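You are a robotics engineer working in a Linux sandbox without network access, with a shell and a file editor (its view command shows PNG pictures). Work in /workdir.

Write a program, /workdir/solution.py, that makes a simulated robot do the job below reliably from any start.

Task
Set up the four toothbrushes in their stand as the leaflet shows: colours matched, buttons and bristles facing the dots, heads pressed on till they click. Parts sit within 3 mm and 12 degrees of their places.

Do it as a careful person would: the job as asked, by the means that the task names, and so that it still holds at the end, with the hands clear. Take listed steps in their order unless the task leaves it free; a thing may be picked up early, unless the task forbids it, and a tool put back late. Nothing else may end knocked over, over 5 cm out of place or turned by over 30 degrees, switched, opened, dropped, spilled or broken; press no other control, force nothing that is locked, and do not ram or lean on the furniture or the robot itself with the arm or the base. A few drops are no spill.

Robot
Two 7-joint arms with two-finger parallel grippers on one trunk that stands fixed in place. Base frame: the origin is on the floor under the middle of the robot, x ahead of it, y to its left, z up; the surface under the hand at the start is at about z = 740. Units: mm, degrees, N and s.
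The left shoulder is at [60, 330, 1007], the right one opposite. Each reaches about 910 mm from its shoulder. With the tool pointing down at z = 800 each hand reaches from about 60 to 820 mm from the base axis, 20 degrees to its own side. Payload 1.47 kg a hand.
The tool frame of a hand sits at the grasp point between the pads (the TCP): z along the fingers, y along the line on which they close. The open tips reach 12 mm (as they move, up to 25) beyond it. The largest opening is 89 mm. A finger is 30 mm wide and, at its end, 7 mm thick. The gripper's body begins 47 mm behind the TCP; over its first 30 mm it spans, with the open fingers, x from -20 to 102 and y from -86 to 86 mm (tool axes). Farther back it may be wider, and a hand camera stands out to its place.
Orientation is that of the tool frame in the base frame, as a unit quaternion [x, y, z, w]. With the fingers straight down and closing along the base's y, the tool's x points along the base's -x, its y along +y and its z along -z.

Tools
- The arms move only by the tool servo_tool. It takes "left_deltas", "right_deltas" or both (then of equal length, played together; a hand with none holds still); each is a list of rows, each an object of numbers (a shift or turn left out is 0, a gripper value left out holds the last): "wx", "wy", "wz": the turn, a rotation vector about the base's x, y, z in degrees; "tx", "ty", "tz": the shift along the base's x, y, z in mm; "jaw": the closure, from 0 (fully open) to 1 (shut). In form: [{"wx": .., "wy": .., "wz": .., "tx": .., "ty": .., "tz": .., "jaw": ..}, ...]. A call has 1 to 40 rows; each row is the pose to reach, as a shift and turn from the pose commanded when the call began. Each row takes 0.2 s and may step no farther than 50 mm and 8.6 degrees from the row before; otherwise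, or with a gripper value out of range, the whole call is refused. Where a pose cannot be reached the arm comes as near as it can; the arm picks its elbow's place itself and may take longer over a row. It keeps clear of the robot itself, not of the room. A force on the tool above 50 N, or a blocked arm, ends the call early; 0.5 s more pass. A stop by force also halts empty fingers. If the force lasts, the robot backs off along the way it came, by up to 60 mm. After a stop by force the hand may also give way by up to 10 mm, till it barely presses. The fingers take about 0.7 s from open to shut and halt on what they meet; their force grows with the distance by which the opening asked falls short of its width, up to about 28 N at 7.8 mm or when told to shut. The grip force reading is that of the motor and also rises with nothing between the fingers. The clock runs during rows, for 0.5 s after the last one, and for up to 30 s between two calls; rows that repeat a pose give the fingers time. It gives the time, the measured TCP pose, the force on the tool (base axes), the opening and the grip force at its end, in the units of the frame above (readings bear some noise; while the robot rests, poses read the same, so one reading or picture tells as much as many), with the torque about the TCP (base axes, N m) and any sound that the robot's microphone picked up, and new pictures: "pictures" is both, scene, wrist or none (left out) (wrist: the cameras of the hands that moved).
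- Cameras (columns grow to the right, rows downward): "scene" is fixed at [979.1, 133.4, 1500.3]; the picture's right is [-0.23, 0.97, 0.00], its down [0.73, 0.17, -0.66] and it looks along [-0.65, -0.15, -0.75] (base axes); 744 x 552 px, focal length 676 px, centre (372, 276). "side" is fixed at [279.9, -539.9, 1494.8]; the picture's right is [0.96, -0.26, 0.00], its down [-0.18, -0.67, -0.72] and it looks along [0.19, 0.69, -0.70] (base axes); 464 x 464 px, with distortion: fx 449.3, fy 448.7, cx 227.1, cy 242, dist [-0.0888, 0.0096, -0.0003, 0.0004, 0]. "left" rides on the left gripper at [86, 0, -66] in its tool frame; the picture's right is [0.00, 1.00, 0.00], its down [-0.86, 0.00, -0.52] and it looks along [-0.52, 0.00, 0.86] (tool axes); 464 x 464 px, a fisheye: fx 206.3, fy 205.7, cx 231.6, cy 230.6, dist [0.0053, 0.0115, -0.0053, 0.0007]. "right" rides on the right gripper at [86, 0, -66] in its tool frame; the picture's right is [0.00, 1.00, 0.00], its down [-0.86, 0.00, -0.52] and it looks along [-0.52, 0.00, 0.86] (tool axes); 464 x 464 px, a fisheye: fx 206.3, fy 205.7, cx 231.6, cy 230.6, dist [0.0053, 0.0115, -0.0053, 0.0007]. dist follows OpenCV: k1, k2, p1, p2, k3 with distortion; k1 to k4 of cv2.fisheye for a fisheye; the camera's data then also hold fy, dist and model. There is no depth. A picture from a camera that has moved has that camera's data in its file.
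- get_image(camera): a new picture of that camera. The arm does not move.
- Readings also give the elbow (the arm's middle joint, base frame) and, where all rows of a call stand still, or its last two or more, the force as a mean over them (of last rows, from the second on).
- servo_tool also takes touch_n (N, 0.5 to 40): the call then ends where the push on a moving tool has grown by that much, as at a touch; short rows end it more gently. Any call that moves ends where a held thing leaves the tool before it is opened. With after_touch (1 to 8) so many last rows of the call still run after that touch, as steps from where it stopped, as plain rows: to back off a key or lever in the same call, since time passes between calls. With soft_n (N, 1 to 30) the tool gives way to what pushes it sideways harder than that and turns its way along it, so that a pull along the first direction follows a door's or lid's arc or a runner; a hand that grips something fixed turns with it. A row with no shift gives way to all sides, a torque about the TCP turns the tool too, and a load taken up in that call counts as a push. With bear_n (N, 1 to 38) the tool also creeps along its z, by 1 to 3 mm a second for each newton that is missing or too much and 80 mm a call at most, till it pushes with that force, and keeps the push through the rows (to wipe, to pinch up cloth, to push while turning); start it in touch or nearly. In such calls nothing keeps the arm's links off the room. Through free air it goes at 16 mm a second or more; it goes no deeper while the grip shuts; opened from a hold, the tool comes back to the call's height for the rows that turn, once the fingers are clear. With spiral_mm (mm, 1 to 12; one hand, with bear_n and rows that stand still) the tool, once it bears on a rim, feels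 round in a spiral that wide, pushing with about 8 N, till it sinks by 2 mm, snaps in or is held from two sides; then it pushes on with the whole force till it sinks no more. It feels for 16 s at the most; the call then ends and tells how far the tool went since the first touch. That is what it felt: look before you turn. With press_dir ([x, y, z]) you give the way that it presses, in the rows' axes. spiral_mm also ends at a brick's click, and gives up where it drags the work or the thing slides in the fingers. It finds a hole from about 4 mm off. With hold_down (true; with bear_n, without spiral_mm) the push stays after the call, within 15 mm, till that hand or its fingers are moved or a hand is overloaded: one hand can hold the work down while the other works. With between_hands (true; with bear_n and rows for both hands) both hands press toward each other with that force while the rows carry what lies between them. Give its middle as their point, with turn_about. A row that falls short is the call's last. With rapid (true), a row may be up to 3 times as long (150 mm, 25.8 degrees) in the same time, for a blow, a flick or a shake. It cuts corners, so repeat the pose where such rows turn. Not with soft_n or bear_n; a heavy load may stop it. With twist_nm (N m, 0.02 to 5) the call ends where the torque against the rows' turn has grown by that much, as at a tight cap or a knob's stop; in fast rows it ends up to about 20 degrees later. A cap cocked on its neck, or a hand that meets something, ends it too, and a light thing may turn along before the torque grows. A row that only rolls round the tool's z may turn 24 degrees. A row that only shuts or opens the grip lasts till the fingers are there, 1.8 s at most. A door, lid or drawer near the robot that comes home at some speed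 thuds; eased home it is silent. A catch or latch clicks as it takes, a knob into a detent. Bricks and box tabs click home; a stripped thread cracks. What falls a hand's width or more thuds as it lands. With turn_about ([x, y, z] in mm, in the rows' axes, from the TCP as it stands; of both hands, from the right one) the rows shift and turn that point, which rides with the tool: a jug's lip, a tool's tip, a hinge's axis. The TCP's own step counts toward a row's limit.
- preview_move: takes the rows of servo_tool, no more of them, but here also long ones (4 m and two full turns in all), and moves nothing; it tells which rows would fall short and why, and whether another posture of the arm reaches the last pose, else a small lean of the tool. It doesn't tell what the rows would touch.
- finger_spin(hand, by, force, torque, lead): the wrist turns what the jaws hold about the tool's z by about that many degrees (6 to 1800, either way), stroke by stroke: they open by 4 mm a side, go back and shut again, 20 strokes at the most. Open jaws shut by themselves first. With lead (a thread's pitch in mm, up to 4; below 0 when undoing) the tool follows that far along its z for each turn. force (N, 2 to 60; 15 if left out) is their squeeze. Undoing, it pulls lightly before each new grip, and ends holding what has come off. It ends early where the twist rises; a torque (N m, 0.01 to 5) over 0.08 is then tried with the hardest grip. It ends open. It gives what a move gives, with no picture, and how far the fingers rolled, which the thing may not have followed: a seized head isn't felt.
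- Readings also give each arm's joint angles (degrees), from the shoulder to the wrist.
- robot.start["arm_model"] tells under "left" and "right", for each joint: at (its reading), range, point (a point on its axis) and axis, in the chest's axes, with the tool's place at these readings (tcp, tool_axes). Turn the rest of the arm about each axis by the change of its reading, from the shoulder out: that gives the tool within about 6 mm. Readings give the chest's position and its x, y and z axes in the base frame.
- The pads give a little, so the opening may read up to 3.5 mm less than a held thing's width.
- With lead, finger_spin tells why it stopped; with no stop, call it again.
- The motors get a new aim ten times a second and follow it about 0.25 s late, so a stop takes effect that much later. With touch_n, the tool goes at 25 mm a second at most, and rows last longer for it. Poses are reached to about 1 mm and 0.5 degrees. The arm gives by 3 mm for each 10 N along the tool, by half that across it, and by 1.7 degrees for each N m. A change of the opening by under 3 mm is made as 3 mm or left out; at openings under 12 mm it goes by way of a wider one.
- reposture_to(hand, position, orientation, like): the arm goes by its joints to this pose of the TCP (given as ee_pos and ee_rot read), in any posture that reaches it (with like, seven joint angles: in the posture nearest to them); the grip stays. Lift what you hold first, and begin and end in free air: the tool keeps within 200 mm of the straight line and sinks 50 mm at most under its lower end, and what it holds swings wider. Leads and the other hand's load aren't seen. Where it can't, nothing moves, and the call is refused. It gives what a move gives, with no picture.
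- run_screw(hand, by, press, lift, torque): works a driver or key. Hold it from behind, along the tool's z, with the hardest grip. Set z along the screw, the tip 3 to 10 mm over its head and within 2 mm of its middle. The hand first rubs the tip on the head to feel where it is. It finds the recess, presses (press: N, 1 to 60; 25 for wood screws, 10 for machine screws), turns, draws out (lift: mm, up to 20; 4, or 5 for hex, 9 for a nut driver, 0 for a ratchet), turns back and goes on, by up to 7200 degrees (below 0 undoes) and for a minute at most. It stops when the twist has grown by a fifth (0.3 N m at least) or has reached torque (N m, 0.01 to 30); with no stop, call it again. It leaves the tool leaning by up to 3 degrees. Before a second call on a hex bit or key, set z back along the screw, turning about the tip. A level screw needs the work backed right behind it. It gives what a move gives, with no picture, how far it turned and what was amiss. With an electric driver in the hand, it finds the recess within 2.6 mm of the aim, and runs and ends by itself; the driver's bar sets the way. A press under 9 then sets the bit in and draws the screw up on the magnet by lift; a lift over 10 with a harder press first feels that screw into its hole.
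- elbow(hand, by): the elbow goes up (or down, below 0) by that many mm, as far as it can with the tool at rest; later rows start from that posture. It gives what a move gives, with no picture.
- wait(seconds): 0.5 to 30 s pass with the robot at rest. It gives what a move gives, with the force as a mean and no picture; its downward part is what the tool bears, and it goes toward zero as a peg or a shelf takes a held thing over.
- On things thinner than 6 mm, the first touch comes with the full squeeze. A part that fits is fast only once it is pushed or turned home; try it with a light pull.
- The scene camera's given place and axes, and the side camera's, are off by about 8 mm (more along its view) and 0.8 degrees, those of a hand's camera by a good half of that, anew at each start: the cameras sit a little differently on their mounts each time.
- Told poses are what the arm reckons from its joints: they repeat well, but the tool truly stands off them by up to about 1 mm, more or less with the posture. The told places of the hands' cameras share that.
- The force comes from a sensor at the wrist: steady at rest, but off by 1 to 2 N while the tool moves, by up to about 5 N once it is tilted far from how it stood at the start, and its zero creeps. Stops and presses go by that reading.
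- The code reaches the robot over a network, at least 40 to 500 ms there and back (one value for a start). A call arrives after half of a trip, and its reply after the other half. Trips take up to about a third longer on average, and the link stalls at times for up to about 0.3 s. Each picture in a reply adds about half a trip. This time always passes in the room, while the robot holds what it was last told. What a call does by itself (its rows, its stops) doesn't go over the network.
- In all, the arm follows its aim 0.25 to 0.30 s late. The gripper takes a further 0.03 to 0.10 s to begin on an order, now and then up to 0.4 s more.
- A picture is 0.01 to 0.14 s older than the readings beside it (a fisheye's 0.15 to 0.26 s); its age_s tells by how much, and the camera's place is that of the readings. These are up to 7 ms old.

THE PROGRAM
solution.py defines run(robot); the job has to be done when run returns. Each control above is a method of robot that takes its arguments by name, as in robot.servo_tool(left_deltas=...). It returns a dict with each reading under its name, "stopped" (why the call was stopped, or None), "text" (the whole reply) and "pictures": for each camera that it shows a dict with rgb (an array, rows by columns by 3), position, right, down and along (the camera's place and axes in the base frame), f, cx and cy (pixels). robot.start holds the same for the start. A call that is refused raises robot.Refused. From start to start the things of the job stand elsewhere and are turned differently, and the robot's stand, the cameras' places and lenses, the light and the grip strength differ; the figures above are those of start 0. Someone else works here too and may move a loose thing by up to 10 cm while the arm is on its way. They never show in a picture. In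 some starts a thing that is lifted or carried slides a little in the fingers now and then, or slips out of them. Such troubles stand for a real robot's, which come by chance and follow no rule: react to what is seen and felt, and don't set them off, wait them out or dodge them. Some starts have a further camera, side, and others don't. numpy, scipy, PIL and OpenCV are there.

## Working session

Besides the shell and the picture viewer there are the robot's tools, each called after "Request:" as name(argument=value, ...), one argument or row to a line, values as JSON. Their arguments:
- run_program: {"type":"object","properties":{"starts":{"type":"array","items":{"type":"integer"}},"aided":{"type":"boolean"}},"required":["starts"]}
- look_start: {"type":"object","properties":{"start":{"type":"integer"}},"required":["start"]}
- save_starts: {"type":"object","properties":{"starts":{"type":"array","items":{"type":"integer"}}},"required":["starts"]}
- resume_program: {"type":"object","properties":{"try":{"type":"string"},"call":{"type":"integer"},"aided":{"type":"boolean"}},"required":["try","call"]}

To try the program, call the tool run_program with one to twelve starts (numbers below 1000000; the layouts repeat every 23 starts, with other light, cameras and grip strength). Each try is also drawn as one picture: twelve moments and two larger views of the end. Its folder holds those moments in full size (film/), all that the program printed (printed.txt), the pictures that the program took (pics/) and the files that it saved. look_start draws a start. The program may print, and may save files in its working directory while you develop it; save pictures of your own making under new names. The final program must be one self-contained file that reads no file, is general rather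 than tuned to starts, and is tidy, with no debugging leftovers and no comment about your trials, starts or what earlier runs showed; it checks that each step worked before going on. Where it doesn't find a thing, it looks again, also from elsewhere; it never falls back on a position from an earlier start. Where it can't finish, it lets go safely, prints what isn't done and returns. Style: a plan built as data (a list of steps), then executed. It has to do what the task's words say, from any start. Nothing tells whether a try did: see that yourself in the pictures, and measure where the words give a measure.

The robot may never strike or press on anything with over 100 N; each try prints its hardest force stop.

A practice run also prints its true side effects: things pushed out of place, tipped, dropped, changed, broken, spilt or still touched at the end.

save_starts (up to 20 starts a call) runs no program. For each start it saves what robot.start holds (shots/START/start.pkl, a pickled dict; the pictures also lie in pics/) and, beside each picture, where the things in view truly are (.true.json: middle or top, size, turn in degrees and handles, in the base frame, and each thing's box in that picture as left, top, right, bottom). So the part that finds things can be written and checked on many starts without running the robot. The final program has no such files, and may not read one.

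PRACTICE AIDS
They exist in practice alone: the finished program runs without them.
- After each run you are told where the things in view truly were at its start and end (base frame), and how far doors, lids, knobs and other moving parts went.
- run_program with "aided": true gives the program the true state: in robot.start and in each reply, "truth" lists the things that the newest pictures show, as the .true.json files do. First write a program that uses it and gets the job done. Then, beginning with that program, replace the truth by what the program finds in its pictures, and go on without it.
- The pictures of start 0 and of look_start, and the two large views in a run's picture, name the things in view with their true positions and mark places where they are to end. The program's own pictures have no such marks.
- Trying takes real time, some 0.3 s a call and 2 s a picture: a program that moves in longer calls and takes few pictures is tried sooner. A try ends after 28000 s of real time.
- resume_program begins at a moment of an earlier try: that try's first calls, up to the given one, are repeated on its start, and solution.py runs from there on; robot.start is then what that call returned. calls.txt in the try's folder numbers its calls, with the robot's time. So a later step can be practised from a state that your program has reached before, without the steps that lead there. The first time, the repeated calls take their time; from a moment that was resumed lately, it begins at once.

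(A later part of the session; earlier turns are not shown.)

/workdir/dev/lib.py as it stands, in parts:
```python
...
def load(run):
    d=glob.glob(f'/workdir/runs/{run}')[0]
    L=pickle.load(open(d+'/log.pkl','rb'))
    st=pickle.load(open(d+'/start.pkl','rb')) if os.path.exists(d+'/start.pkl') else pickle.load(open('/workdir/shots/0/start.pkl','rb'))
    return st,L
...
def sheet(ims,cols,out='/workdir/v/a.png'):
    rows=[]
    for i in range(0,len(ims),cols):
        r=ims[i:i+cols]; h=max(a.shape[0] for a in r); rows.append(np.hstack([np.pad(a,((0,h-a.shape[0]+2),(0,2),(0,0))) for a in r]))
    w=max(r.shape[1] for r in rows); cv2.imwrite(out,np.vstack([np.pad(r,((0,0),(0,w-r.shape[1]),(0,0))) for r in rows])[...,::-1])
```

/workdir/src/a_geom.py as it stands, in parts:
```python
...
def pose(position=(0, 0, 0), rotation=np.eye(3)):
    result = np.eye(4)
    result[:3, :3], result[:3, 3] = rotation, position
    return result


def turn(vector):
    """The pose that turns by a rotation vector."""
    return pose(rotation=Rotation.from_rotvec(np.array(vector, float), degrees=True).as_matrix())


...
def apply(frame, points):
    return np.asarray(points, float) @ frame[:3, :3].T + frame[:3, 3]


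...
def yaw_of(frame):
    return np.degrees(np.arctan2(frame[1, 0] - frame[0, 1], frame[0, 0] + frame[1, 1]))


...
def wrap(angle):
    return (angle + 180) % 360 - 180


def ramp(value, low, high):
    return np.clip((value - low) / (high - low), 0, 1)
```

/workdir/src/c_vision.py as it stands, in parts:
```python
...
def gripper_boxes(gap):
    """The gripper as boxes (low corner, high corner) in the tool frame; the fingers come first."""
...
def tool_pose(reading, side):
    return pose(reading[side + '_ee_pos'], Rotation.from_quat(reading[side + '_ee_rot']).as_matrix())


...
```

View /workdir/start0/pics/000_scene.png

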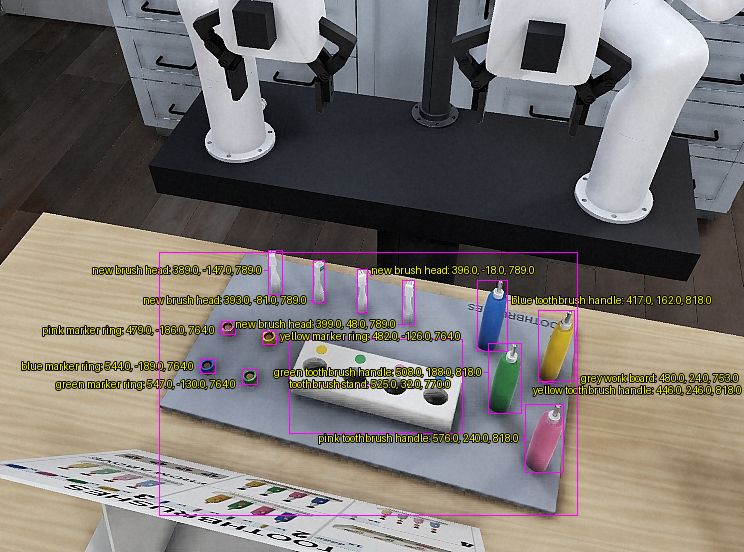

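```bash
cd /workdir && cat > dev/layouts.py <<'EOF'
import json,glob,numpy as np,pickle
def layout(s):
    T={}
    for f in glob.glob(f'/workdir/shots/{s}/pics/*.true.json'):
        d=json.load(open(f)); d=d if isinstance(d,list) else d.get('things',d)
        for t in d: T[(t['name'],tuple(t['centre']))]=t
    return list(T.values())
if __name__=='__main__':
    for s in range(23):
        L=layout(s); g=lambda w:[t for t in L if w in t['name']]
        st=g('stand')[0]; h=g('green tooth')[0]
        print(s,'stand',st['centre'][:2],st['yaw'],'| gh',h['centre'][:2],h['yaw'],'| H',[(int(t['centre'][0]),int(t['centre'][1])) for t in sorted(g('handle'),key=lambda t:t['name'])],'R',[(int(t['centre'][0]),int(t['centre'][1])) for t in sorted(g('ring'),key=lambda t:t['name'])][::3],'B',[(int(t['centre'][0]),int(t['centre'][1])) for t in sorted(g('head'),key=lambda t:t['centre'][1])][::3], len(L))
    print(set(t['name'] for s in range(23) for t in layout(s)))
EOF
python3 dev/layouts.py; python3 -c "
import pickle,numpy as np
s=pickle.load(open('shots/0/start.pkl','rb'));print(s['arm_model']);print([k for k in s])"
```

```text
0 stand [525.0, 32.0] -93.0 | gh [508.0, 188.0] -93.0 | H [(417, 162), (508, 188), (576, 240), (446, 246)] R [(544, -189), (482, -126)] B [(389, -147), (399, 48)] 14
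1 stand [695.0, -47.0] 149.0 | gh [656.0, 150.0] -88.0 | H [(568, 117), (656, 150), (719, 208), (589, 203)] R [(725, -223), (658, -165)] B [(567, -194), (560, 2)] 13
2 stand [634.0, -41.0] -133.0 | gh [632.0, 146.0] -96.0 | H [(539, 126), (632, 146), (702, 193), (573, 208)] R [(645, -233), (587, -166)] B [(493, -181), (514, 13)] 14
3 stand [619.0, 92.0] 55.0 | gh [593.0, 234.0] -93.0 | H [(502, 209), (593, 234), (661, 286), (531, 292)] R [(629, -143), (567, -80)] B [(474, -101), (484, 94)] 14
4 stand [600.0, -46.0] -90.0 | gh [574.0, 108.0] -90.0 | H [(484, 78), (574, 108), (638, 164), (508, 163)] R [(632, -266), (566, -207)] B [(475, -233), (473, -38)] 14
5 stand [613.0, 78.0] -124.0 | gh [599.0, 243.0] -89.0 | H [(509, 212), (599, 243), (663, 299), (533, 297)] R [(658, -131), (592, -72)] B [(500, -98), (498, 97)] 14
6 stand [575.0, 34.0] -87.0 | gh [542.0, 187.0] -87.0 | H [(453, 153), (542, 187), (604, 246), (474, 239)] R [(616, -184), (548, -128)] B [(457, -158), (447, 37)] 14
7 stand [693.0, -34.0] -85.0 | gh [654.0, 118.0] -85.0 | H [(567, 80), (654, 118), (713, 179), (584, 167)] R [(743, -250), (673, -196)] B [(584, -230), (566, -35)] 14
8 stand [636.0, -7.0] -85.0 | gh [597.0, 145.0] -85.0 | H [(510, 106), (597, 145), (656, 205), (527, 193)] R [(686, -224), (616, -170)] B [(527, -204), (508, -9)] 14
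9 stand [558.0, 78.0] -92.0 | gh [539.0, 234.0] -92.0 | H [(448, 207), (539, 234), (605, 287), (476, 291)] R [(580, -143), (517, -80)] B [(425, -103), (431, 93)] 14
10 stand [619.0, -24.0] 42.0 | gh [607.0, 147.0] -93.0 | H [(515, 122), (607, 147), (674, 199), (545, 205)] R [(643, -230), (581, -167)] B [(487, -188), (497, 7)] 14
11 stand [589.0, -23.0] -52.0 | gh [553.0, 120.0] -86.0 | H [(466, 84), (553, 120), (614, 180), (484, 170)] R [(635, -250), (566, -195)] B [(476, -227), (462, -32)] 14
12 stand [545.0, 56.0] -92.0 | gh [525.0, 211.0] -92.0 | H [(434, 184), (525, 211), (592, 264), (462, 268)] R [(568, -165), (505, -103)] B [(412, -126), (418, 70)] 14
13 stand [555.0, -83.0] 140.0 | gh [512.0, 88.0] -88.0 | H [(424, 55), (512, 88), (575, 146), (445, 141)] R [(582, -284), (515, -227)] B [(424, -256), (416, -61)] 15
14 stand [565.0, 10.0] -90.0 | gh [541.0, 165.0] -90.0 | H [(451, 136), (541, 165), (607, 219), (477, 221)] R [(593, -210), (529, -150)] B [(437, -175), (438, 21)] 15
15 stand [614.0, -65.0] 91.0 | gh [606.0, 113.0] -91.0 | H [(515, 86), (606, 113), (672, 167), (542, 170)] R [(652, -263), (589, -201)] B [(496, -225), (500, -29)] 14
16 stand [523.0, -23.0] 85.0 | gh [539.0, 147.0] -88.0 | H [(450, 114), (539, 147), (602, 204), (472, 199)] R [(607, -226), (540, -168)] B [(449, -197), (442, -2)] 14
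17 stand [593.0, 30.0] -88.0 | gh [562.0, 184.0] -88.0 | H [(473, 150), (562, 184), (625, 241), (495, 236)] R [(631, -189), (564, -131)] B [(473, -160), (465, 35)] 14
18 stand [553.0, 53.0] 146.0 | gh [535.0, 264.0] -93.0 | H [(443, 239), (535, 264), (603, 316), (473, 323)] R [(569, -113), (508, -50)] B [(414, -70), (425, 125)] 15
19 stand [685.0, -122.0] -89.0 | gh [658.0, 33.0] -89.0 | H [(569, 2), (658, 33), (723, 89), (593, 87)] R [(717, -342), (652, -282)] B [(560, -309), (558, -113)] 16
20 stand [613.0, -135.0] -54.0 | gh [573.0, 44.0] -89.0 | H [(483, 13), (573, 44), (637, 99), (507, 98)] R [(631, -331), (566, -271)] B [(474, -298), (472, -102)] 14
21 stand [563.0, -44.0] 135.0 | gh [525.0, 122.0] -90.0 | H [(435, 92), (525, 122), (590, 177), (460, 177)] R [(582, -253), (516, -193)] B [(424, -219), (424, -23)] 15
22 stand [690.0, -18.0] -85.0 | gh [651.0, 134.0] -85.0 | H [(564, 96), (651, 134), (711, 194), (582, 183)] R [(739, -235), (669, -181)] B [(579, -214), (562, -19)] 16
{'blue toothbrush handle', 'green marker ring', 'yellow toothbrush handle', 'new brush head', 'blue marker ring', 'green toothbrush handle', 'grey work board', 'yellow marker ring', 'funnel crown', 'toothbrush leaflet', 'toothbrush stand', 'pink toothbrush handle', 'boat funnel', 'pink marker ring'}
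{'left': {'at': [61.51, -28.28, -23.55, 121.47, -10.91, 84.85, -138.44], 'range': [[-175.0, 175.0], [-116.0, 118.0], [-175.0, 175.0], [-3.0, 181.0], [-175.0, 175.0], [-95.0, 178.0], [-175.0, 175.0]], 'point': [[60.0, 330.0, 0.0], [60.0, 330.0, 0.0], [-6.2, 452.0, 258.0], [32.4, 424.8, 280.8], [302.8, 205.3, 326.1], [302.8, 205.3, 326.1], [359.7, 154.8, 229.1]], 'axis': [[0.0, 0.0, -1.0], [0.8789, 0.4769, 0.0], [0.226, -0.4165, -0.8806], [0.6379, 0.7465, -0.1893], [-0.7459, 0.66, 0.0892], [0.6626, 0.749, -0.0009], [0.0001, 0.0011, 1.0]], 'slides': [False, False, False, False, False, False, False], 'tcp': [359.6, 154.6, 79.3], 'tool_axes': [[-1.0, -0.0011, 0.0001], [-0.0011, 1.0, -0.0011], [-0.0001, -0.0011, -1.0]]}, 'right': {'at': [48.19, -18.83, -11.07, 116.58, -3.57, 81.9, -141.88], 'range': [[-175.0, 175.0], [-116.0, 118.0], [-175.0, 175.0], [-3.0, 181.0], [-175.0, 175.0], [-95.0, 178.0], [-175.0, 175.0]], 'point': [[60.0, -330.0, 0.0], [60.0, -330.0, 0.0], [-3.0, -400.5, 277.3], [37.0, -370.8, 294.0], [315.0, -158.2, 322.5], [315.0, -158.2, 322.5], [374.8, -111.2, 225.5]], 'axis': [[0.0, 0.0, 1.0], [-0.7453, 0.6667, 0.0], [-0.2152, -0.2405, 0.9465], [-0.6103, 0.7897, 0.062], [0.7781, 0.6123, -0.1403], [-0.6184, 0.7859, 0.0002], [0.0004, 0.0006, -1.0]], 'slides': [False, False, False, False, False, False, False], 'tcp': [374.8, -111.1, 75.7], 'tool_axes': [[-1.0, -0.0013, -0.0004], [-0.0013, 1.0, 0.0006], [0.0004, 0.0006, -1.0]]}}
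['stopped', 'text', 't', 'left_ee_pos', 'left_ee_rot', 'left_wrist_force', 'left_moment', 'left_finger_gap', 'left_gripper_force', 'left_joint angles', 'left_elbow', 'right_ee_pos', 'right_ee_rot', 'right_wrist_force', 'right_moment', 'right_finger_gap', 'right_gripper_force', 'right_joint angles', 'right_elbow', 'chest position', 'chest axes', 'pictures', 'arm_model']
```

```bash
cd /workdir && cat dev/t1.py dev/t2.py dev/t3.py dev/t4.py | head -120; cat runs/008_start2/out.txt | head -70
```

```text
import pickle,numpy as np
from scipy.spatial.transform import Rotation as Rot
np.set_printoptions(precision=2,suppress=True,linewidth=200)
M=np.array([[0,-.8554,-.518],[1,0,0],[0,-.518,.8554]])
def rel(o,h):
    p=o['pictures'][h]; R=Rot.from_quat(o[h+'_ee_rot']).as_matrix()
    C=np.c_[p['right'],p['down'],p['along']]; Rc=C@M.T
    return p['position']-o[h+'_ee_pos']-Rc@[86.46,0,-65.9], Rot.from_matrix(Rc@R.T).as_rotvec(degrees=True),o[h+'_ee_pos']
L=pickle.load(open('runs/004_start0/log.pkl','rb'))+pickle.load(open('runs/003_start0/log.pkl','rb'))
for h in('left','right'):
    for t,o in L:
        if h in o.get('pictures',{}): print(h,np.r_[rel(o,h)])
for h in('left','right'):
  for s in range(6):
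    print(h,s,np.r_[rel(pickle.load(open(f'shots/{s}/start.pkl','rb')),h)])
import sys; sys.path.insert(0,'dev')
from cam0 import *
L=pickle.load(open('runs/004_start0/log.pkl','rb'))+pickle.load(open('runs/003_start0/log.pkl','rb'))
ya=np.radians(-93); ex=np.array([np.cos(ya),np.sin(ya),0]); ey=np.array([-ex[1],ex[0],0]); c=np.array([525,32,788.])
def blob(v,X,rad):
    for it in range(3):
        G=grid(X,ex,ey,rad,rad,0.25); I=v.sample(G); ch=I.max(-1)-I.min(-1); 
        m=(ch>0.5*np.percentile(ch,97)).astype(np.uint8); n,lab,st,ce=cv2.connectedComponentsWithStats(m)
        if n<2: return None
        k=1+np.argmax(st[1:,4]); w=(lab==k); X=G[w].mean(0); dia=2*np.sqrt(w.sum()/16/np.pi)
    uv=v.proj(X)
    if not 9<dia<16 or np.hypot(*(uv-231))>215: return None
    return uv,dia
cals={}
for h in('right','left'):
    vs=[V(o,h) for t,o in L if h in o.get('pictures',{})]
    P0=np.array([c+ex*x-ey*21 for x in(-72,-24,24,72)])
    cal=np.zeros(6)
    for rnd in range(2):
        obs=[]
        for i,v in enumerate(vs):
            v.set(cal)
            for j in range(4):
                if np.linalg.norm(P0[j]-v.c)>290 or (v.c[2]-788)/np.linalg.norm(P0[j]-v.c)<.6: continue
                b=blob(v,P0[j],13)
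                if b: obs.append((i,j,b[0],b[1]))
        for ee in(True,False):
            def res(x):
                for v in vs: v.set(x[:6],ee)
                return np.concatenate([vs[i].proj(x[6:].reshape(4,3)[j])-uv for i,j,uv,_ in obs])
            r=least_squares(res,np.r_[cal,P0.ravel()],loss='soft_l1',f_scale=.3)
            if rnd: 
                print(h,'ee' if ee else 'cam',len(obs),'med',np.median(np.abs(r.fun)),r.x[:6],'dia',np.median([o[3] for o in obs])); P=r.x[6:].reshape(4,3); print((P-c)@ex,(P-c)@ey,P[:,2], np.sqrt(np.diag(np.linalg.inv(r.jac.T@r.jac)))[:9]*.2)
        cal=r.x[:6]; P0=r.x[6:].reshape(4,3)
    cals[h]=cal
    R=r.fun.reshape(-1,2)
    for i in sorted(set(o[0] for o in obs)): print('  ',i,vs[i].c,np.array([R[k] for k,o in enumerate(obs) if o[0]==i]).ravel(),np.array([o[3] for o in obs if o[0]==i]))
    base={k:vs[0].p[k] for k in('f','fy','cx','cy')}
    for ee in(True,False):
        def res2(x):
            for v in vs:
                v.set(x[:6],ee); v.p['f']=base['f']+x[18]; v.p['fy']=base['fy']+x[18]; v.p['cx']=base['cx']+x[19]; v.p['cy']=base['cy']+x[20]
            return np.concatenate([vs[i].proj(x[6:18].reshape(4,3)[j])-uv for i,j,uv,_ in obs])
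        r2=least_squares(res2,np.r_[r.x,0,0,0],loss='soft_l1',f_scale=.3); print('intr',ee,np.median(np.abs(r2.fun)),r2.x[:6],r2.x[18:],r2.x[8],(r2.x[6:18].reshape(4,3)-c)@ex)
import sys; sys.path.insert(0,'dev')
from cam0 import *
cal=pickle.load(open('dev/cal0.pkl','rb'))
L4=pickle.load(open('runs/004_start0/log.pkl','rb'));L3=pickle.load(open('runs/003_start0/log.pkl','rb'))
def vw(L,tag,k,h): return V([o for t,o in L if t==tag][k],h,cal[h])
def show(v,c,u,w,a,b,sc=8,tick=10):
    I=np.clip(v.sample(grid(c,u,w,a,b,1/sc)),0,255).astype(np.uint8).copy()
    for x in range(-(a//tick)*tick,a+1,tick):
        for y in range(-(b//tick)*tick,b+1,tick): cv2.circle(I,(int((x+a)*sc),int((y+b)*sc)),1 if x and y else 2,(255,0,0),-1)
    return I
def cat(ims,fn):
    H=max(i.shape[0] for i in ims); cv2.imwrite(fn,np.hstack([np.pad(i,((0,H-i.shape[0]),(0,4),(0,0))) for i in ims])[...,::-1])
if __name__=='__main__':
    ya=np.radians(-93); ex=np.array([np.cos(ya),np.sin(ya),0]); ey=np.array([-ex[1],ex[0],0]); dn=[0,0,-1]
    ims=[show(vw(L3,'handle front low',0,'left'),[417,162,822],[0,-1,0],dn,22,74),
     show(vw(L4,'blue side',0,'left'),[417,162,822],[1,0,0],dn,22,74),
     show(vw(L3,'heads low',0,'right'),[393,-81,792],[0,-1,0],dn,18,44,12),
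     show(vw(L3,'heads top',0,'right'),[389,-147,792],[1,0,0],dn,18,44,12),
     show(vw(L3,'stand',1,'right'),np.array([525,32,788])+ex*26,ex,-ey,28,40,10),
     show(vw(L3,'rings',1,'right'),[482,-126,768],ex,-ey,12,12,14,5)]
    cat(ims,'v/a.png')
import sys,glob; sys.path.insert(0,'dev')
from cam0 import *
def lc(c): c=np.maximum(c,1); return np.log(c[[0,2]]/c[1])
for r in sorted(glob.glob('runs/008*')):
    L=pickle.load(open(r+'/log.pkl','rb')); T={t['name']:t for _,o in L for t in o.get('truth',[])}
    S=T['toothbrush stand'];B=T['grey work board']
    for k,(tag,o) in enumerate(L):
        if tag!='cal' or k in(2,3,7,8): continue
        h=list(o['pictures'])[0]; v=V(o,h); a=np.radians(S['yaw']); ex=np.array([np.cos(a),np.sin(a),0]); ey=np.array([-ex[1],ex[0],0])
        st=np.percentile(v.sample(grid(np.array(S['centre'])+[0,0,18],ex,ey,90,25,2)).reshape(-1,3),70,axis=0)
        bd=np.median(v.sample(grid(np.array(B['centre']),[1,0,0],[0,1,0],120,220,4)).reshape(-1,3),axis=0)
        wd=np.median(v.sample(grid(np.array(B['centre'])-[165,0,12],[1,0,0],[0,1,0],8,150,4)).reshape(-1,3),axis=0)
        gb=np.median(v.rgb[432:450,200:264].reshape(-1,3),axis=0)
        print(r[-7:],k,h[0],'stand',st.round(),lc(st),'board',bd.round(),lc(bd)-lc(st),'wood',lc(wd)-lc(st),'grip',gb,lc(gb)-lc(st))
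0  l t1.6 want[ 400  400 1050] err[-0.7 -0.2  0.2] F[0.1, -0.2, 0.2] M[0.01, 0.0, -0.01] gap88.8 0.0  
1 cal r t4.0 want[ 594. -151. 1030.] err[0.4 0.3 0.1] F[-0.1, -0.2, -0.2] M[0.04, -0.02, 0.0] gap88.8 0.1  
2 cal r t6.8 want[641.3 -62.2 960. ] err[-0.4  0.4 -0.4] F[0.2, -0.2, 0.1] M[0.03, 0.02, 0.0] gap45.3 0.0  
3 cal r t9.6 want[629.8 -38.5 950. ] err[0.3 0.  0.3] F[0.0, -0.3, 0.1] M[0.05, 0.0, 0.0] gap15.2 0.1  
4 cal r t13.4 want[624. -51. 950.] err[-0.1  0.3 -0.3] F[0.4, 0.0, -0.3] M[-0.01, 0.04, 0.01] gap88.8 0.0  
5  r t16.1 want[ 400 -400 1050] err[-0.1  0.9 -0.5] F[0.0, 0.7, -0.3] M[-0.08, 0.0, -0.01] gap88.8 0.0  
6 cal l t19.1 want[ 594.   69. 1030.] err[-0.4 -0.2  0. ] F[0.0, 0.3, 0.0] M[-0.04, -0.01, 0.0] gap88.8 0.0  
7 cal l t21.9 want[6.085e+02 3.000e-01 9.600e+02] err[-0.   0.6  0.1] F[0.0, 0.2, 0.3] M[-0.02, 0.0, 0.0] gap45.3 0.1  
8 cal l t24.8 want[597.3 -17.8 950. ] err[ 0.2 -0.2  0.6] F[-0.1, 0.2, 0.0] M[-0.02, -0.01, -0.01] gap15.2 0.1  
9 cal l t28.6 want[599. -15. 950.] err[-0.   0.  -0.1] F[0.2, 0.0, 0.0] M[-0.01, 0.02, -0.01] gap88.8 0.0  
10  l t30.1 want[539. 126. 950.] err[-0.2  0.3  0.9] F[0.1, 0.3, 0.1] M[-0.03, 0.01, -0.01] gap49.7 0.0  
11 look l t31.5 want[530.9 149.6 925. ] err[-0.6  0.5  0.5] F[-0.1, 0.2, 0.1] M[-0.03, -0.03, -0.01] gap49.7 0.1  
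      blue toothbrush handle [539.0, 126.0, 818.0] yaw-71.0 tilt0 [752.0, 884.0]
12  l t32.6 want[539. 126. 925.] err[-0.4 -0.4 -0.4] F[-0.1, 0.2, -0.1] M[-0.02, -0.02, 0.0] gap49.7 0.2  
13 down l t34.4 want[539. 126. 850.] err[-0.7  0.9  0.1] F[0.1, 0.1, -0.1] M[-0.02, 0.0, 0.0] gap49.7 0.2  
      blue toothbrush handle [539.0, 126.0, 818.0] yaw-71.0 tilt0 [752.0, 884.0]
14 grip l t36.6 want[539. 126. 850.] err[-0.7  0.9  0.2] F[0.1, 0.2, 0.0] M[0.0, 0.01, 0.0] gap26.9 28.2  
      blue toothbrush handle [539.0, 126.0, 818.0] yaw-71.0 tilt0 [752.0, 884.0]
15 lift l t38.6 want[539. 126. 995.] err[-0.2  0.3  0.3] F[-0.1, 0.2, -0.8] M[-0.03, -0.03, -0.01] gap26.9 28.2  
      blue toothbrush handle [539.0, 126.0, 963.0] yaw-71.0 tilt0 [897.0, 1029.0]
16 carry l t40.6 want[519.   6. 995.] err[-0.3 -0.1  0. ] F[0.0, 0.2, -0.7] M[-0.03, -0.02, 0.0] gap26.9 27.4  
      blue toothbrush handle [519.0, 6.0, 963.0] yaw-71.0 tilt0 [897.0, 1029.0]
17 carry l t42.7 want[539. 126. 995.] err[ 0.   0.3 -0.2] F[-0.1, 0.0, -0.8] M[0.0, -0.02, 0.0] gap26.9 27.7  
      blue toothbrush handle [539.0, 126.0, 962.0] yaw-71.0 tilt0 [896.0, 1029.0]
18  l t44.1 want[539. 126. 865.] err[0.4 0.8 0.1] F[0.1, 0.1, -0.4] M[-0.01, 0.0, -0.01] gap26.9 28.2  
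19  l t45.9 want[539. 126. 847.] err[ 0.  -0.1  3.2] F[-0.2, 0.2, 0.5] M[-0.01, -0.01, 0.0] gap26.9 27.4 stopped in row 5 (left hand): the force on the tool changed by as much 
20  l t47.5 want[539.  125.9 850.2] err[0. 0. 0.] F[0.0, 0.1, 0.0] M[-0.02, -0.01, 0.0] gap49.7 0.0  
21 left l t49.3 want[539. 126. 940.] err[-0.4  0.   0. ] F[0.1, 0.1, 0.0] M[-0.02, 0.01, 0.0] gap49.7 0.1  
      blue toothbrush handle [539.0, 126.0, 818.0] yaw-71.0 tilt0 [752.0, 884.0]
22  l t52.1 want[400 400 960] err[ 0.6 -0.1 -0.1] F[0.0, 0.0, 0.1] M[0.0, -0.01, -0.01] gap49.7 0.1  
23  l t55.0 want[ 400  400 1050] err[-0.3  0.3  0. ] F[0.1, 0.1, 0.0] M[-0.02, 0.01, -0.01] gap49.7 0.0  
24  r t57.0 want[ 580. -226. 1050.] err[-0.2  0.5 -0.1] F[-0.2, 0.2, 0.1] M[-0.02, -0.03, 0.0] gap35.6 0.0  
25 look r t59.3 want[ 580. -201.  840.] err[-0.2  0.3  0. ] F[-0.1, -0.1, 0.1] M[0.02, -0.01, 0.0] gap35.6 0.0  
      pink marker ring [580.0, -226.0, 764.0] yaw-96.0 tilt0 [760.0, 768.0]
26  r t60.9 want[ 580. -226.  840.] err[0.3 1.2 0.6] F[-0.2, -0.2, -0.2] M[0.02, -0.04, 0.0] gap35.6 0.1  
27 down r t63.5 want[ 580. -226.  786.] err[-0.1 -0.8  0.2] F[0.0, 0.1, 0.1] M[-0.01, 0.0, 0.0] gap35.6 0.1  
      pink marker ring [580.0, -226.0, 764.0] yaw-96.0 tilt0 [760.0, 768.0]
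28 grip r t65.5 want[ 580. -226.  786.] err[-0.3 -0.5  0.3] F[-0.2, 0.1, 0.0] M[0.0, -0.02, 0.0] gap17.7 28.0  
      pink marker ring [580.0, -227.0, 764.0] yaw-95.0 tilt0 [760.0, 768.0]
29 lift r t67.5 want[ 580. -226.  931.] err[-0.8  0.4  0.3] F[-0.1, 0.0, 0.1] M[0.0, -0.01, 0.0] gap17.7 28.0  
      pink marker ring [580.0, -226.0, 909.0] yaw-95.0 tilt0 [905.0, 913.0]
30 carry r t69.5 want[ 560. -106.  931.] err[-0.2  0.1 -0.1] F[0.2, -0.2, 0.2] M[0.04, 0.02, 0.01] gap17.7 28.2  
      pink marker ring [560.0, -106.0, 909.0] yaw-95.0 tilt0 [905.0, 913.0]
31 carry r t71.6 want[ 580. -226.  931.] err[ 0.  -0.1  0.8] F[-0.1, 0.0, -0.1] M[0.0, -0.01, 0.01] gap17.7 27.1  
      pink marker ring [581.0, -226.0, 909.0] yaw-95.0 tilt0 [906.0, 913.0]
32  r t73.1 want[ 580. -226.  801.] err[-0.6  0.1 -0.4] F[-0.1, -0.1, -0.2] M[0.02, -0.02, 0.01] gap15.6 2.1  
33  r t73.6 want[ 580. -226.  783.] err[-0.4  0.  17.8] F[-0.3, -0.1, 0.0] M[0.03, -0.04, 0.0] gap0.0 22.7 stopped in row 1 (right hand): the held thing left the tool; the comma 
34  r t75.3 want[ 579.6 -226.   800.8] err[ 0.  -0.1  0. ] F[0.1, 0.1, 0.1] M[0.0, 0.02, 0.01] gap34.7 0.1  
35 left r t77.3 want[ 580. -226.  940.] err[0.1 0.4 0. ] F[0.1, -0.2, 0.0] M[0.04, 0.01, 0.01] gap34.7 0.0  
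      pink marker ring [580.0, -226.0, 764.0] yaw-93.0 tilt0 [760.0, 768.0]
36  r t78.7 want[ 500. -115.  940.] err[ 0.1 -0.1 -0.1] F[-0.1, -0.1, 0.1] M[0.02, -0.03, 0.0] gap34.7 0.1  
37 look r t80.3 want[512.9 -93.6 870. ] err[ 0.5 -0.2  0.1] F[-0.2, 0.1, 0.0] M[-0.01, -0.02, 0.01] gap34.7 0.1  
      new brush head [500.0, -115.0, 789.0] yaw-121.0 tilt0 [752.0, 827.0]
38  r t81.3 want[ 500. -115.  870.] err[-0.3  0.2 -0.4] F[0.2, -0.1, 0.1] M[0.03, 0.03, 0.0] gap34.7 0.1  
39 down r t83.1 want[ 500. -115.  795.] err[ 0.1 -0.3  0. ] F[-0.3, 0.2, -0.1] M[-0.01, -0.05, 0.0] gap34.7 0.1  
      new brush head [500.0, -115.0, 789.0] yaw-121.0 tilt0 [752.0, 827.0]
40 grip r t85.3 want[ 500. -115.  795.] err[ 0.1 -0.3  0. ] F[-0.3, 0.2, 0.0] M[-0.02, -0.05, 0.01] gap13.6 28.0  
      new brush head [500.0, -115.0, 790.0] yaw-121.0 tilt0 [752.0, 827.0]
41 lift r t87.3 want[ 500. -115.  940.] err[ 0.2 -0.3  0.4] F[0.0, -0.3, -0.1] M[0.06, -0.01, 0.0] gap13.6 27.6  
      new brush head [500.0, -115.0, 935.0] yaw-121.0 tilt0 [898.0, 973.0]
42 carry r t89.3 want[480.   5. 940.] err[ 0.4  0.3 -0.1] F[0.3, 0.0, 0.0] M[0.01, 0.06, 0.0] gap13.6 28.2  
      new brush head [514.0, 13.0, 789.0] yaw-96.0 tilt0 [752.0, 827.0]
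      new brush head [480.0, 5.0, 935.0] yaw-121.0 tilt0 [897.0, 972.0]
43 carry r t91.3 want[ 500. -115.  940.] err[0.2 0.1 0.3] F[0.2, 0.0, 0.2] M[0.0, 0.03, 0.0] gap13.6 27.5  
      new brush head [500.0, -115.0, 937.0] yaw-121.0 tilt0 [899.0, 974.0]
44  r t92.8 want[ 500. -115.  810.] err[-0.4  0.5 -0.2] F[-0.1, 0.3, 0.1] M[-0.02, -0.01, 0.01] gap13.6 27.8  
45  r t94.7 want[ 500. -115.  792.] err[0.5 0.  1. ] F[-0.2, -0.2, 0.5] M[0.01, -0.03, 0.0] gap13.6 28.5 stopped in row 5 (right hand): the force on the tool changed by as muc 
46  r t96.3 want[ 500.5 -115.   793. ] err[0. 0. 0.] F[-0.2, -0.1, 0.0] M[0.02, -0.02, 0.01] gap35.2 0.1  
47 left r t98.3 want[ 500. -115.  940.] err[-0.6  0.  -0.4] F[0.1, 0.4, 0.1] M[-0.05, 0.02, 0.0] gap35.2 0.1  
      new brush head [500.0, -115.0, 789.0] yaw-121.0 tilt0 [752.0, 827.0]
```

```bash
cd /workdir
cat > dev/h1.py <<'EOF'
exec(open('dev/lib.py').read())
st,L=load('008_start3'); ims=[]
for k,h in((2,'right'),(7,'left'),(25,'right'),(27,'right')):
    o=L[k][1]; print(L[k][0]); ims.append(cv2.resize(o['pictures'][h]['rgb'][60:420,52:412],None,fx=1.6,fy=1.6,interpolation=cv2.INTER_CUBIC))
sheet(ims,2)
EOF
python3 dev/h1.py; ls runs/*/ | head -60
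```

```text
cal
cal
look
down
runs/003_start0/:
calls.txt
film
film.png
log.pkl
pics
printed.txt
solution.py

runs/004_start0/:
calls.txt
film
film.png
log.pkl
pics
printed.txt
solution.py

runs/005_start0/:
calls.txt
film
film.png
log.pkl
out.txt
pics
printed.txt
solution.py

runs/006_start0/:
calls.txt
film
film.png
log.pkl
out.txt
pics
printed.txt
solution.py

runs/007_start0/:
calls.txt
film
film.png
log.pkl
out.txt
pics
printed.txt
solution.py

runs/008_start1/:
calls.txt
film
film.png
log.pkl
out.txt
pics
printed.txt
solution.py
start.pkl

runs/008_start10/:
```

View /workdir/v/a.png

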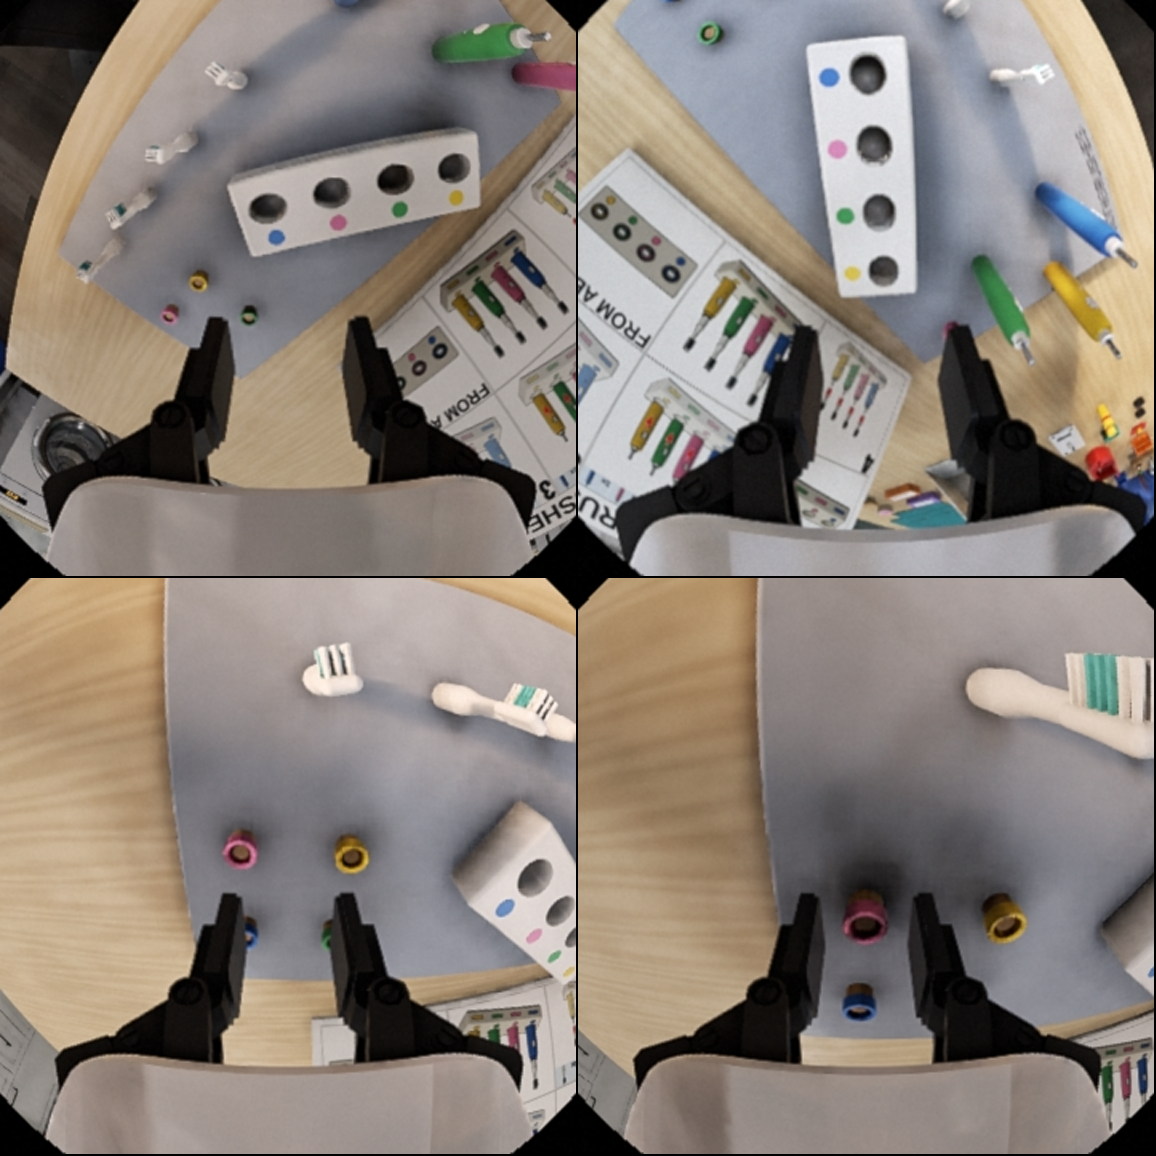

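```bash
cd /workdir && cat > src/f_plan.py <<'EOF'
# ---------------------------------------------------------------------------- reach and free room

UPPER_ARM, FOREARM, FOREARM_BEND, WRIST_BACK, WRIST_ASIDE = 297.7, 351.2, 12.75, 247, 76
ROLL_RANGE = dict(left=(10, 320), right=(40, 350))
TIP = 25                                    # how far nearly shut fingers reach beyond the TCP


def unit(vectors):
    return vectors / (norm(vectors, axis=-1, keepdims=True) + 1e-9)


def dot(first, second):
    return (first * second).sum(-1)


def posture(tools, shoulder):
    """The arm's stretch and its wrist's bend, twist and roll at tool poses, with the elbow up."""
    x, y, z, tcp = np.moveaxis(tools[..., :3, :], -1, 0)
    flange = forearm = tcp - WRIST_BACK * z - shoulder
    for _ in range(4):
        aside = unit(dot(forearm, z)[..., None] * z - forearm)
        wrist = flange + WRIST_ASIDE * aside
        stretch, along, left = norm(wrist, axis=-1), unit(wrist), unit(np.cross(Z, wrist))
        cosine = (FOREARM ** 2 + stretch ** 2 - UPPER_ARM ** 2) / (2 * FOREARM * stretch)
        drop = (np.arccos(np.clip(cosine, -1, 1)) + np.radians(FOREARM_BEND))[..., None]
        forearm = along * np.cos(drop) - np.cross(along, left) * np.sin(drop)
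    bend, twist = np.degrees(np.arccos(np.clip([dot(forearm, z), dot(unit(np.cross(forearm, z)), left)], -1, 1)))
    return stretch, bend, twist, np.degrees(np.arctan2(dot(aside, y), dot(aside, x))) % 360


def strain(tools, arm):
    """How near tool poses come to the arm's limits: 0 at ease, 1 at a limit."""
    stretch, bend, twist, roll = posture(tools, arm.shoulder)
    low, high = ROLL_RANGE[arm.side]
    return np.max([0 * roll, (stretch - 570) / 60, (340 - stretch) / 60, (50 - bend) / 25, (bend - 125) / 25,
                   (twist - 50) / 40, (low + 30 - roll) / 30, (roll - high + 30) / 30], 0)


def placed(frame, balls):
    """Balls (x, y, z, radius) carried along by a frame."""
    return np.c_[apply(frame, balls[:, :3]), balls[:, 3]]


class Room:
    """What the gripper has to keep clear of: balls, a floor, and a slope that rises beyond far."""

    def __init__(self, balls, floor, far):
        self.balls, self.floor, self.far = balls, floor, far

    def clearance(self, tools, gap, load=None):
        """The least distance of the gripper and its load (balls) from things, and from the floor."""
        boxes = gripper_boxes(gap)
        tcps = tools[:, :3, 3]
        balls = self.balls[norm(self.balls[:, None, :2] - tcps[:, :2], axis=-1).min(1) < 220]
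        balls = np.vstack([balls, (0, 0, 0, 0)])
        local = ((balls[:, :3] - tcps[:, None]) @ tools[:, :3, :3]).astype(np.float32)
        apart = [norm(local - np.clip(local, low, high), axis=-1) for low, high in boxes.astype(np.float32)]
        own = np.c_[np.vstack([box(*zip(*corners)) for corners in boxes]), np.zeros(8 * len(boxes))]
        if load is not None:
            apart += [norm(local - ball[:3], axis=-1) - ball[3] for ball in load]
            own = np.vstack([own, load])
        points = own[:, :3] @ tools[:, :3, :3].transpose(0, 2, 1) + tcps[:, None]
        height = points[..., 2] - self.floor
        slope = .8 * (self.far - points[..., 0]) + .6 * height - own[:, 3]
        return np.minimum((np.min(apart, 0) - balls[:, 3]).min(1), slope.min(1)), (height - own[:, 3]).min(1)


# ------------------------------------------------------------------------------ choosing grasps

SPINS = np.arange(0, 360, 15)
TILTS = np.arange(-56, 57, 8)
Grasp = namedtuple('Grasp', 'arm take give goal')   # the tool in the part's frame as taken and as given


def holds(kind):
    """The ways to hold a part, as tool poses before any spin about its axis, and their costs.

    The pads stay parallel to the axis. The fingers' end crosses it at an edge height, so far
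    off the middle of their width, and the tool may tilt about the line on which they close.
    """
    tools, costs = [], []
    for tilt, (rank, edge), offset in itertools.product(TILTS, enumerate(kind.edges), (0, -6, 6)):
        edge += kind.edge_rise * abs(tilt)
        tools.append(pose(Z * edge) @ turn(Y * tilt) @ turn(X * 180) @ pose((offset, 0, -TIP)))
        costs.append(abs(tilt) / 12 + (tilt / 24) ** 4 + abs(offset) / 6 + .6 * rank)
    return np.array(tools), np.array(costs)


def stances(kind, frame, arm, room, gap, rise):
    """The cost of each spin and hold for a hand that comes straight down on a part's pose."""
    shapes, costs = holds(kind)
    tools = frame @ np.array([turn(Z * spin) for spin in SPINS])[:, None] @ shapes
    effort = np.maximum(strain(tools, arm), strain(pose(Z * rise) @ tools, arm))
    possible = (effort < 1) & (abs(tools[..., 2, 1]) < .2) & (tools[..., 2, 2] < -.5)
    cost = np.full(effort.shape, np.inf)
    if possible.any():
        things, floor = room.clearance(tools[possible], gap)
        cost[possible] = np.where((things > 1) & (floor > .5), 16 * ramp(things, 15, 0) ** 3 + ramp(floor, 3, 0), np.inf)
    return cost + 4 * effort ** 2 + costs


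def best_grasp(kind, goal, taking, giving):
    """The cheapest grasp and its cost, from each arm's stances at the part and at its goal."""
    best = np.inf, None
    apart = abs(wrap(SPINS[:, None] - SPINS))
    pairing = np.where((apart == 0) & (SPINS % kind.spin_step == 0), 0, np.inf) if kind.keyed else apart / 180
    for arm in taking:
        cost = taking[arm][:, None] + giving[arm] + pairing[..., None]
        take, give, hold = np.unravel_index(cost.argmin(), cost.shape)
        if cost.min() < best[0]:
            shape = holds(kind)[0][hold]
            best = cost.min(), Grasp(arm, turn(Z * SPINS[take]) @ shape, turn(Z * SPINS[give]) @ shape, goal)
    return best


def choose_grasp(kind, start, goal, arms, room, rests):
    """The cost of bringing a part to its goal, and the grasp to begin with.

    Where no single grasp serves, the grasp leads to one of the resting places, turned as needed.
    """
    def survey(frame, gap, rise):
        return {arm: stances(kind, frame, arm, room, gap, rise) for arm in arms}

    taking, giving = survey(start, kind.opening, 50), survey(goal, kind.width + 10, kind.entry + 30)
    best = best_grasp(kind, goal, taking, giving)
    for rest in rests if best[0] > 22 else ():
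        resting = survey(rest, kind.opening, 50)
        for index, spin in enumerate(SPINS if kind.keyed else [0]):
            turned = {arm: np.roll(cost, -index, 0) for arm, cost in resting.items()}
            first, grasp = best_grasp(kind, rest @ turn(Z * spin), taking, turned)
            cost = first + best_grasp(kind, goal, turned, giving)[0] + 8
            if cost < best[0]:
                best = cost, grasp
    return best


# -------------------------------------------------------------------------------- choosing ways

DOWN = turn(Y * 180)


def as_stance(tool):
    """A tool pose as position, swing away from straight down (two numbers) and heading."""
    axis = np.cross(-Z, tool[:3, 2])
    swing = unit(axis) * np.degrees(np.arccos(np.clip(-tool[2, 2], -1, 1)))
    return np.r_[tool[:3, 3], swing[:2], yaw_of(turn(-swing) @ tool @ DOWN)]


def as_tools(stances):
    tools = np.tile(np.eye(4), (len(stances), 1, 1))
    swing = Rotation.from_rotvec(np.c_[stances[:, 3:5], 0 * stances[:, 5]], degrees=True)
    heading = Rotation.from_rotvec(np.outer(stances[:, 5], Z), degrees=True)
    tools[:, :3, :3], tools[:, :3, 3] = (swing * heading).as_matrix() @ DOWN[:3, :3], stances[:, :3]
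    return tools


def through(corners, stride):
    """Tool poses along straight legs between stances, a stride or 8 degrees apart at most."""
    legs = []
    for first, last in zip(corners, corners[1:]):
        change = last - first
        count = np.ceil(max(norm(change[:3]) / stride, (norm(change[3:5]) + abs(change[5])) / 8, 1e-3))
        legs.append(np.linspace(first, last, int(count) + 1)[1:])
    return as_tools(np.vstack(legs))


def choose_way(arm, goal, room, gap, load):
    """Corners of the lowest clear way to a tool pose: up, across and down.

    High up the arm reaches less far, so the tool may have to swing outward on the way.
    """
    first, last = as_stance(arm.aim), as_stance(goal)

    def raised(stance, height, ease):
        outward = unit(np.cross(stance[:3] - arm.shoulder, Z))
        return np.r_[stance[:2], max(height, stance[2]), stance[3:5] + ease * outward[:2], stance[5]]

    def fault(corners):
        tools = through(corners, 20)
        effort = strain(tools, arm).max()
        if effort > allowed:
            return 1000 + effort
        things, floor = room.clearance(tools, gap, load)
        return max(0, margin - np.minimum(things, floor - 10).min())

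    ends = np.array([arm.aim, goal])
    allowed = max(1.15, strain(ends, arm).max() + .05)
    things, floor = room.clearance(ends, gap, load)
    margin = min(22, things.min() - 1, floor.min() - 11)
    swing = wrap(last[5] - first[5])
    options = itertools.product(range(0, 260, 20), (0, 12, 24, 36), (swing, swing - np.copysign(360, swing)))
    best = np.inf, None
    for rise, ease, swing in sorted(options, key=lambda option: option[0] + 3 * option[1] + abs(option[2])):
        last[5] = first[5] + swing
        height = min(first[2], last[2]) + rise
        corners = [first, raised(first, height, ease), raised(last, height, ease), last.copy()]
        best = min(best, (fault(corners), corners), key=lambda item: item[0])
        if best[0] == 0:
            break
    return best
EOF
cat > dev/h2.py <<'EOF'
exec(open('dev/lib.py').read())
E=[]
for s in (1,2,3,6,10,11):
    st,L=load(f'008_start{s}')
    for h,sg in(('left',1),('right',-1)):
        for t,o in L:
            p=posture(tool_pose(o,h),np.array([60,sg*330,1007.])); j=o[h+'_joint angles']
            E.append([sg,p[0],p[1]-j[5],p[2],j[4],wrap(p[3]-180-j[6]),p[3]])
E=np.array(E)
for sg in(1,-1):
    e=E[E[:,0]==sg]; print(np.percentile(e,[0,5,50,95,100],axis=0))
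EOF
python3 dev/h2.py
```

```text
[[  1.   334.01 -20.99   0.   -55.2  -42.8   13.96]
 [  1.   393.2  -20.99   0.   -42.1  -42.77  37.39]
 [  1.   396.91  -9.03   0.13 -29.7  -27.63 348.01]
 [  1.   561.95  -0.22   0.41  19.43  13.62 348.57]
 [  1.   624.98   1.4   17.02  36.6   18.82 348.65]]
[[  -1.    369.14  -17.51    0.    -48.8  -170.83   11.28]
 [  -1.    395.51  -17.46    0.02  -44.7  -135.07   11.32]
 [  -1.    418.34   -8.05    0.11  -30.    -36.74  301.93]
 [  -1.    571.68   -0.03    0.38   22.09    7.01  350.43]
 [  -1.    607.14    1.53   17.43   47.5   128.96  351.34]]
```

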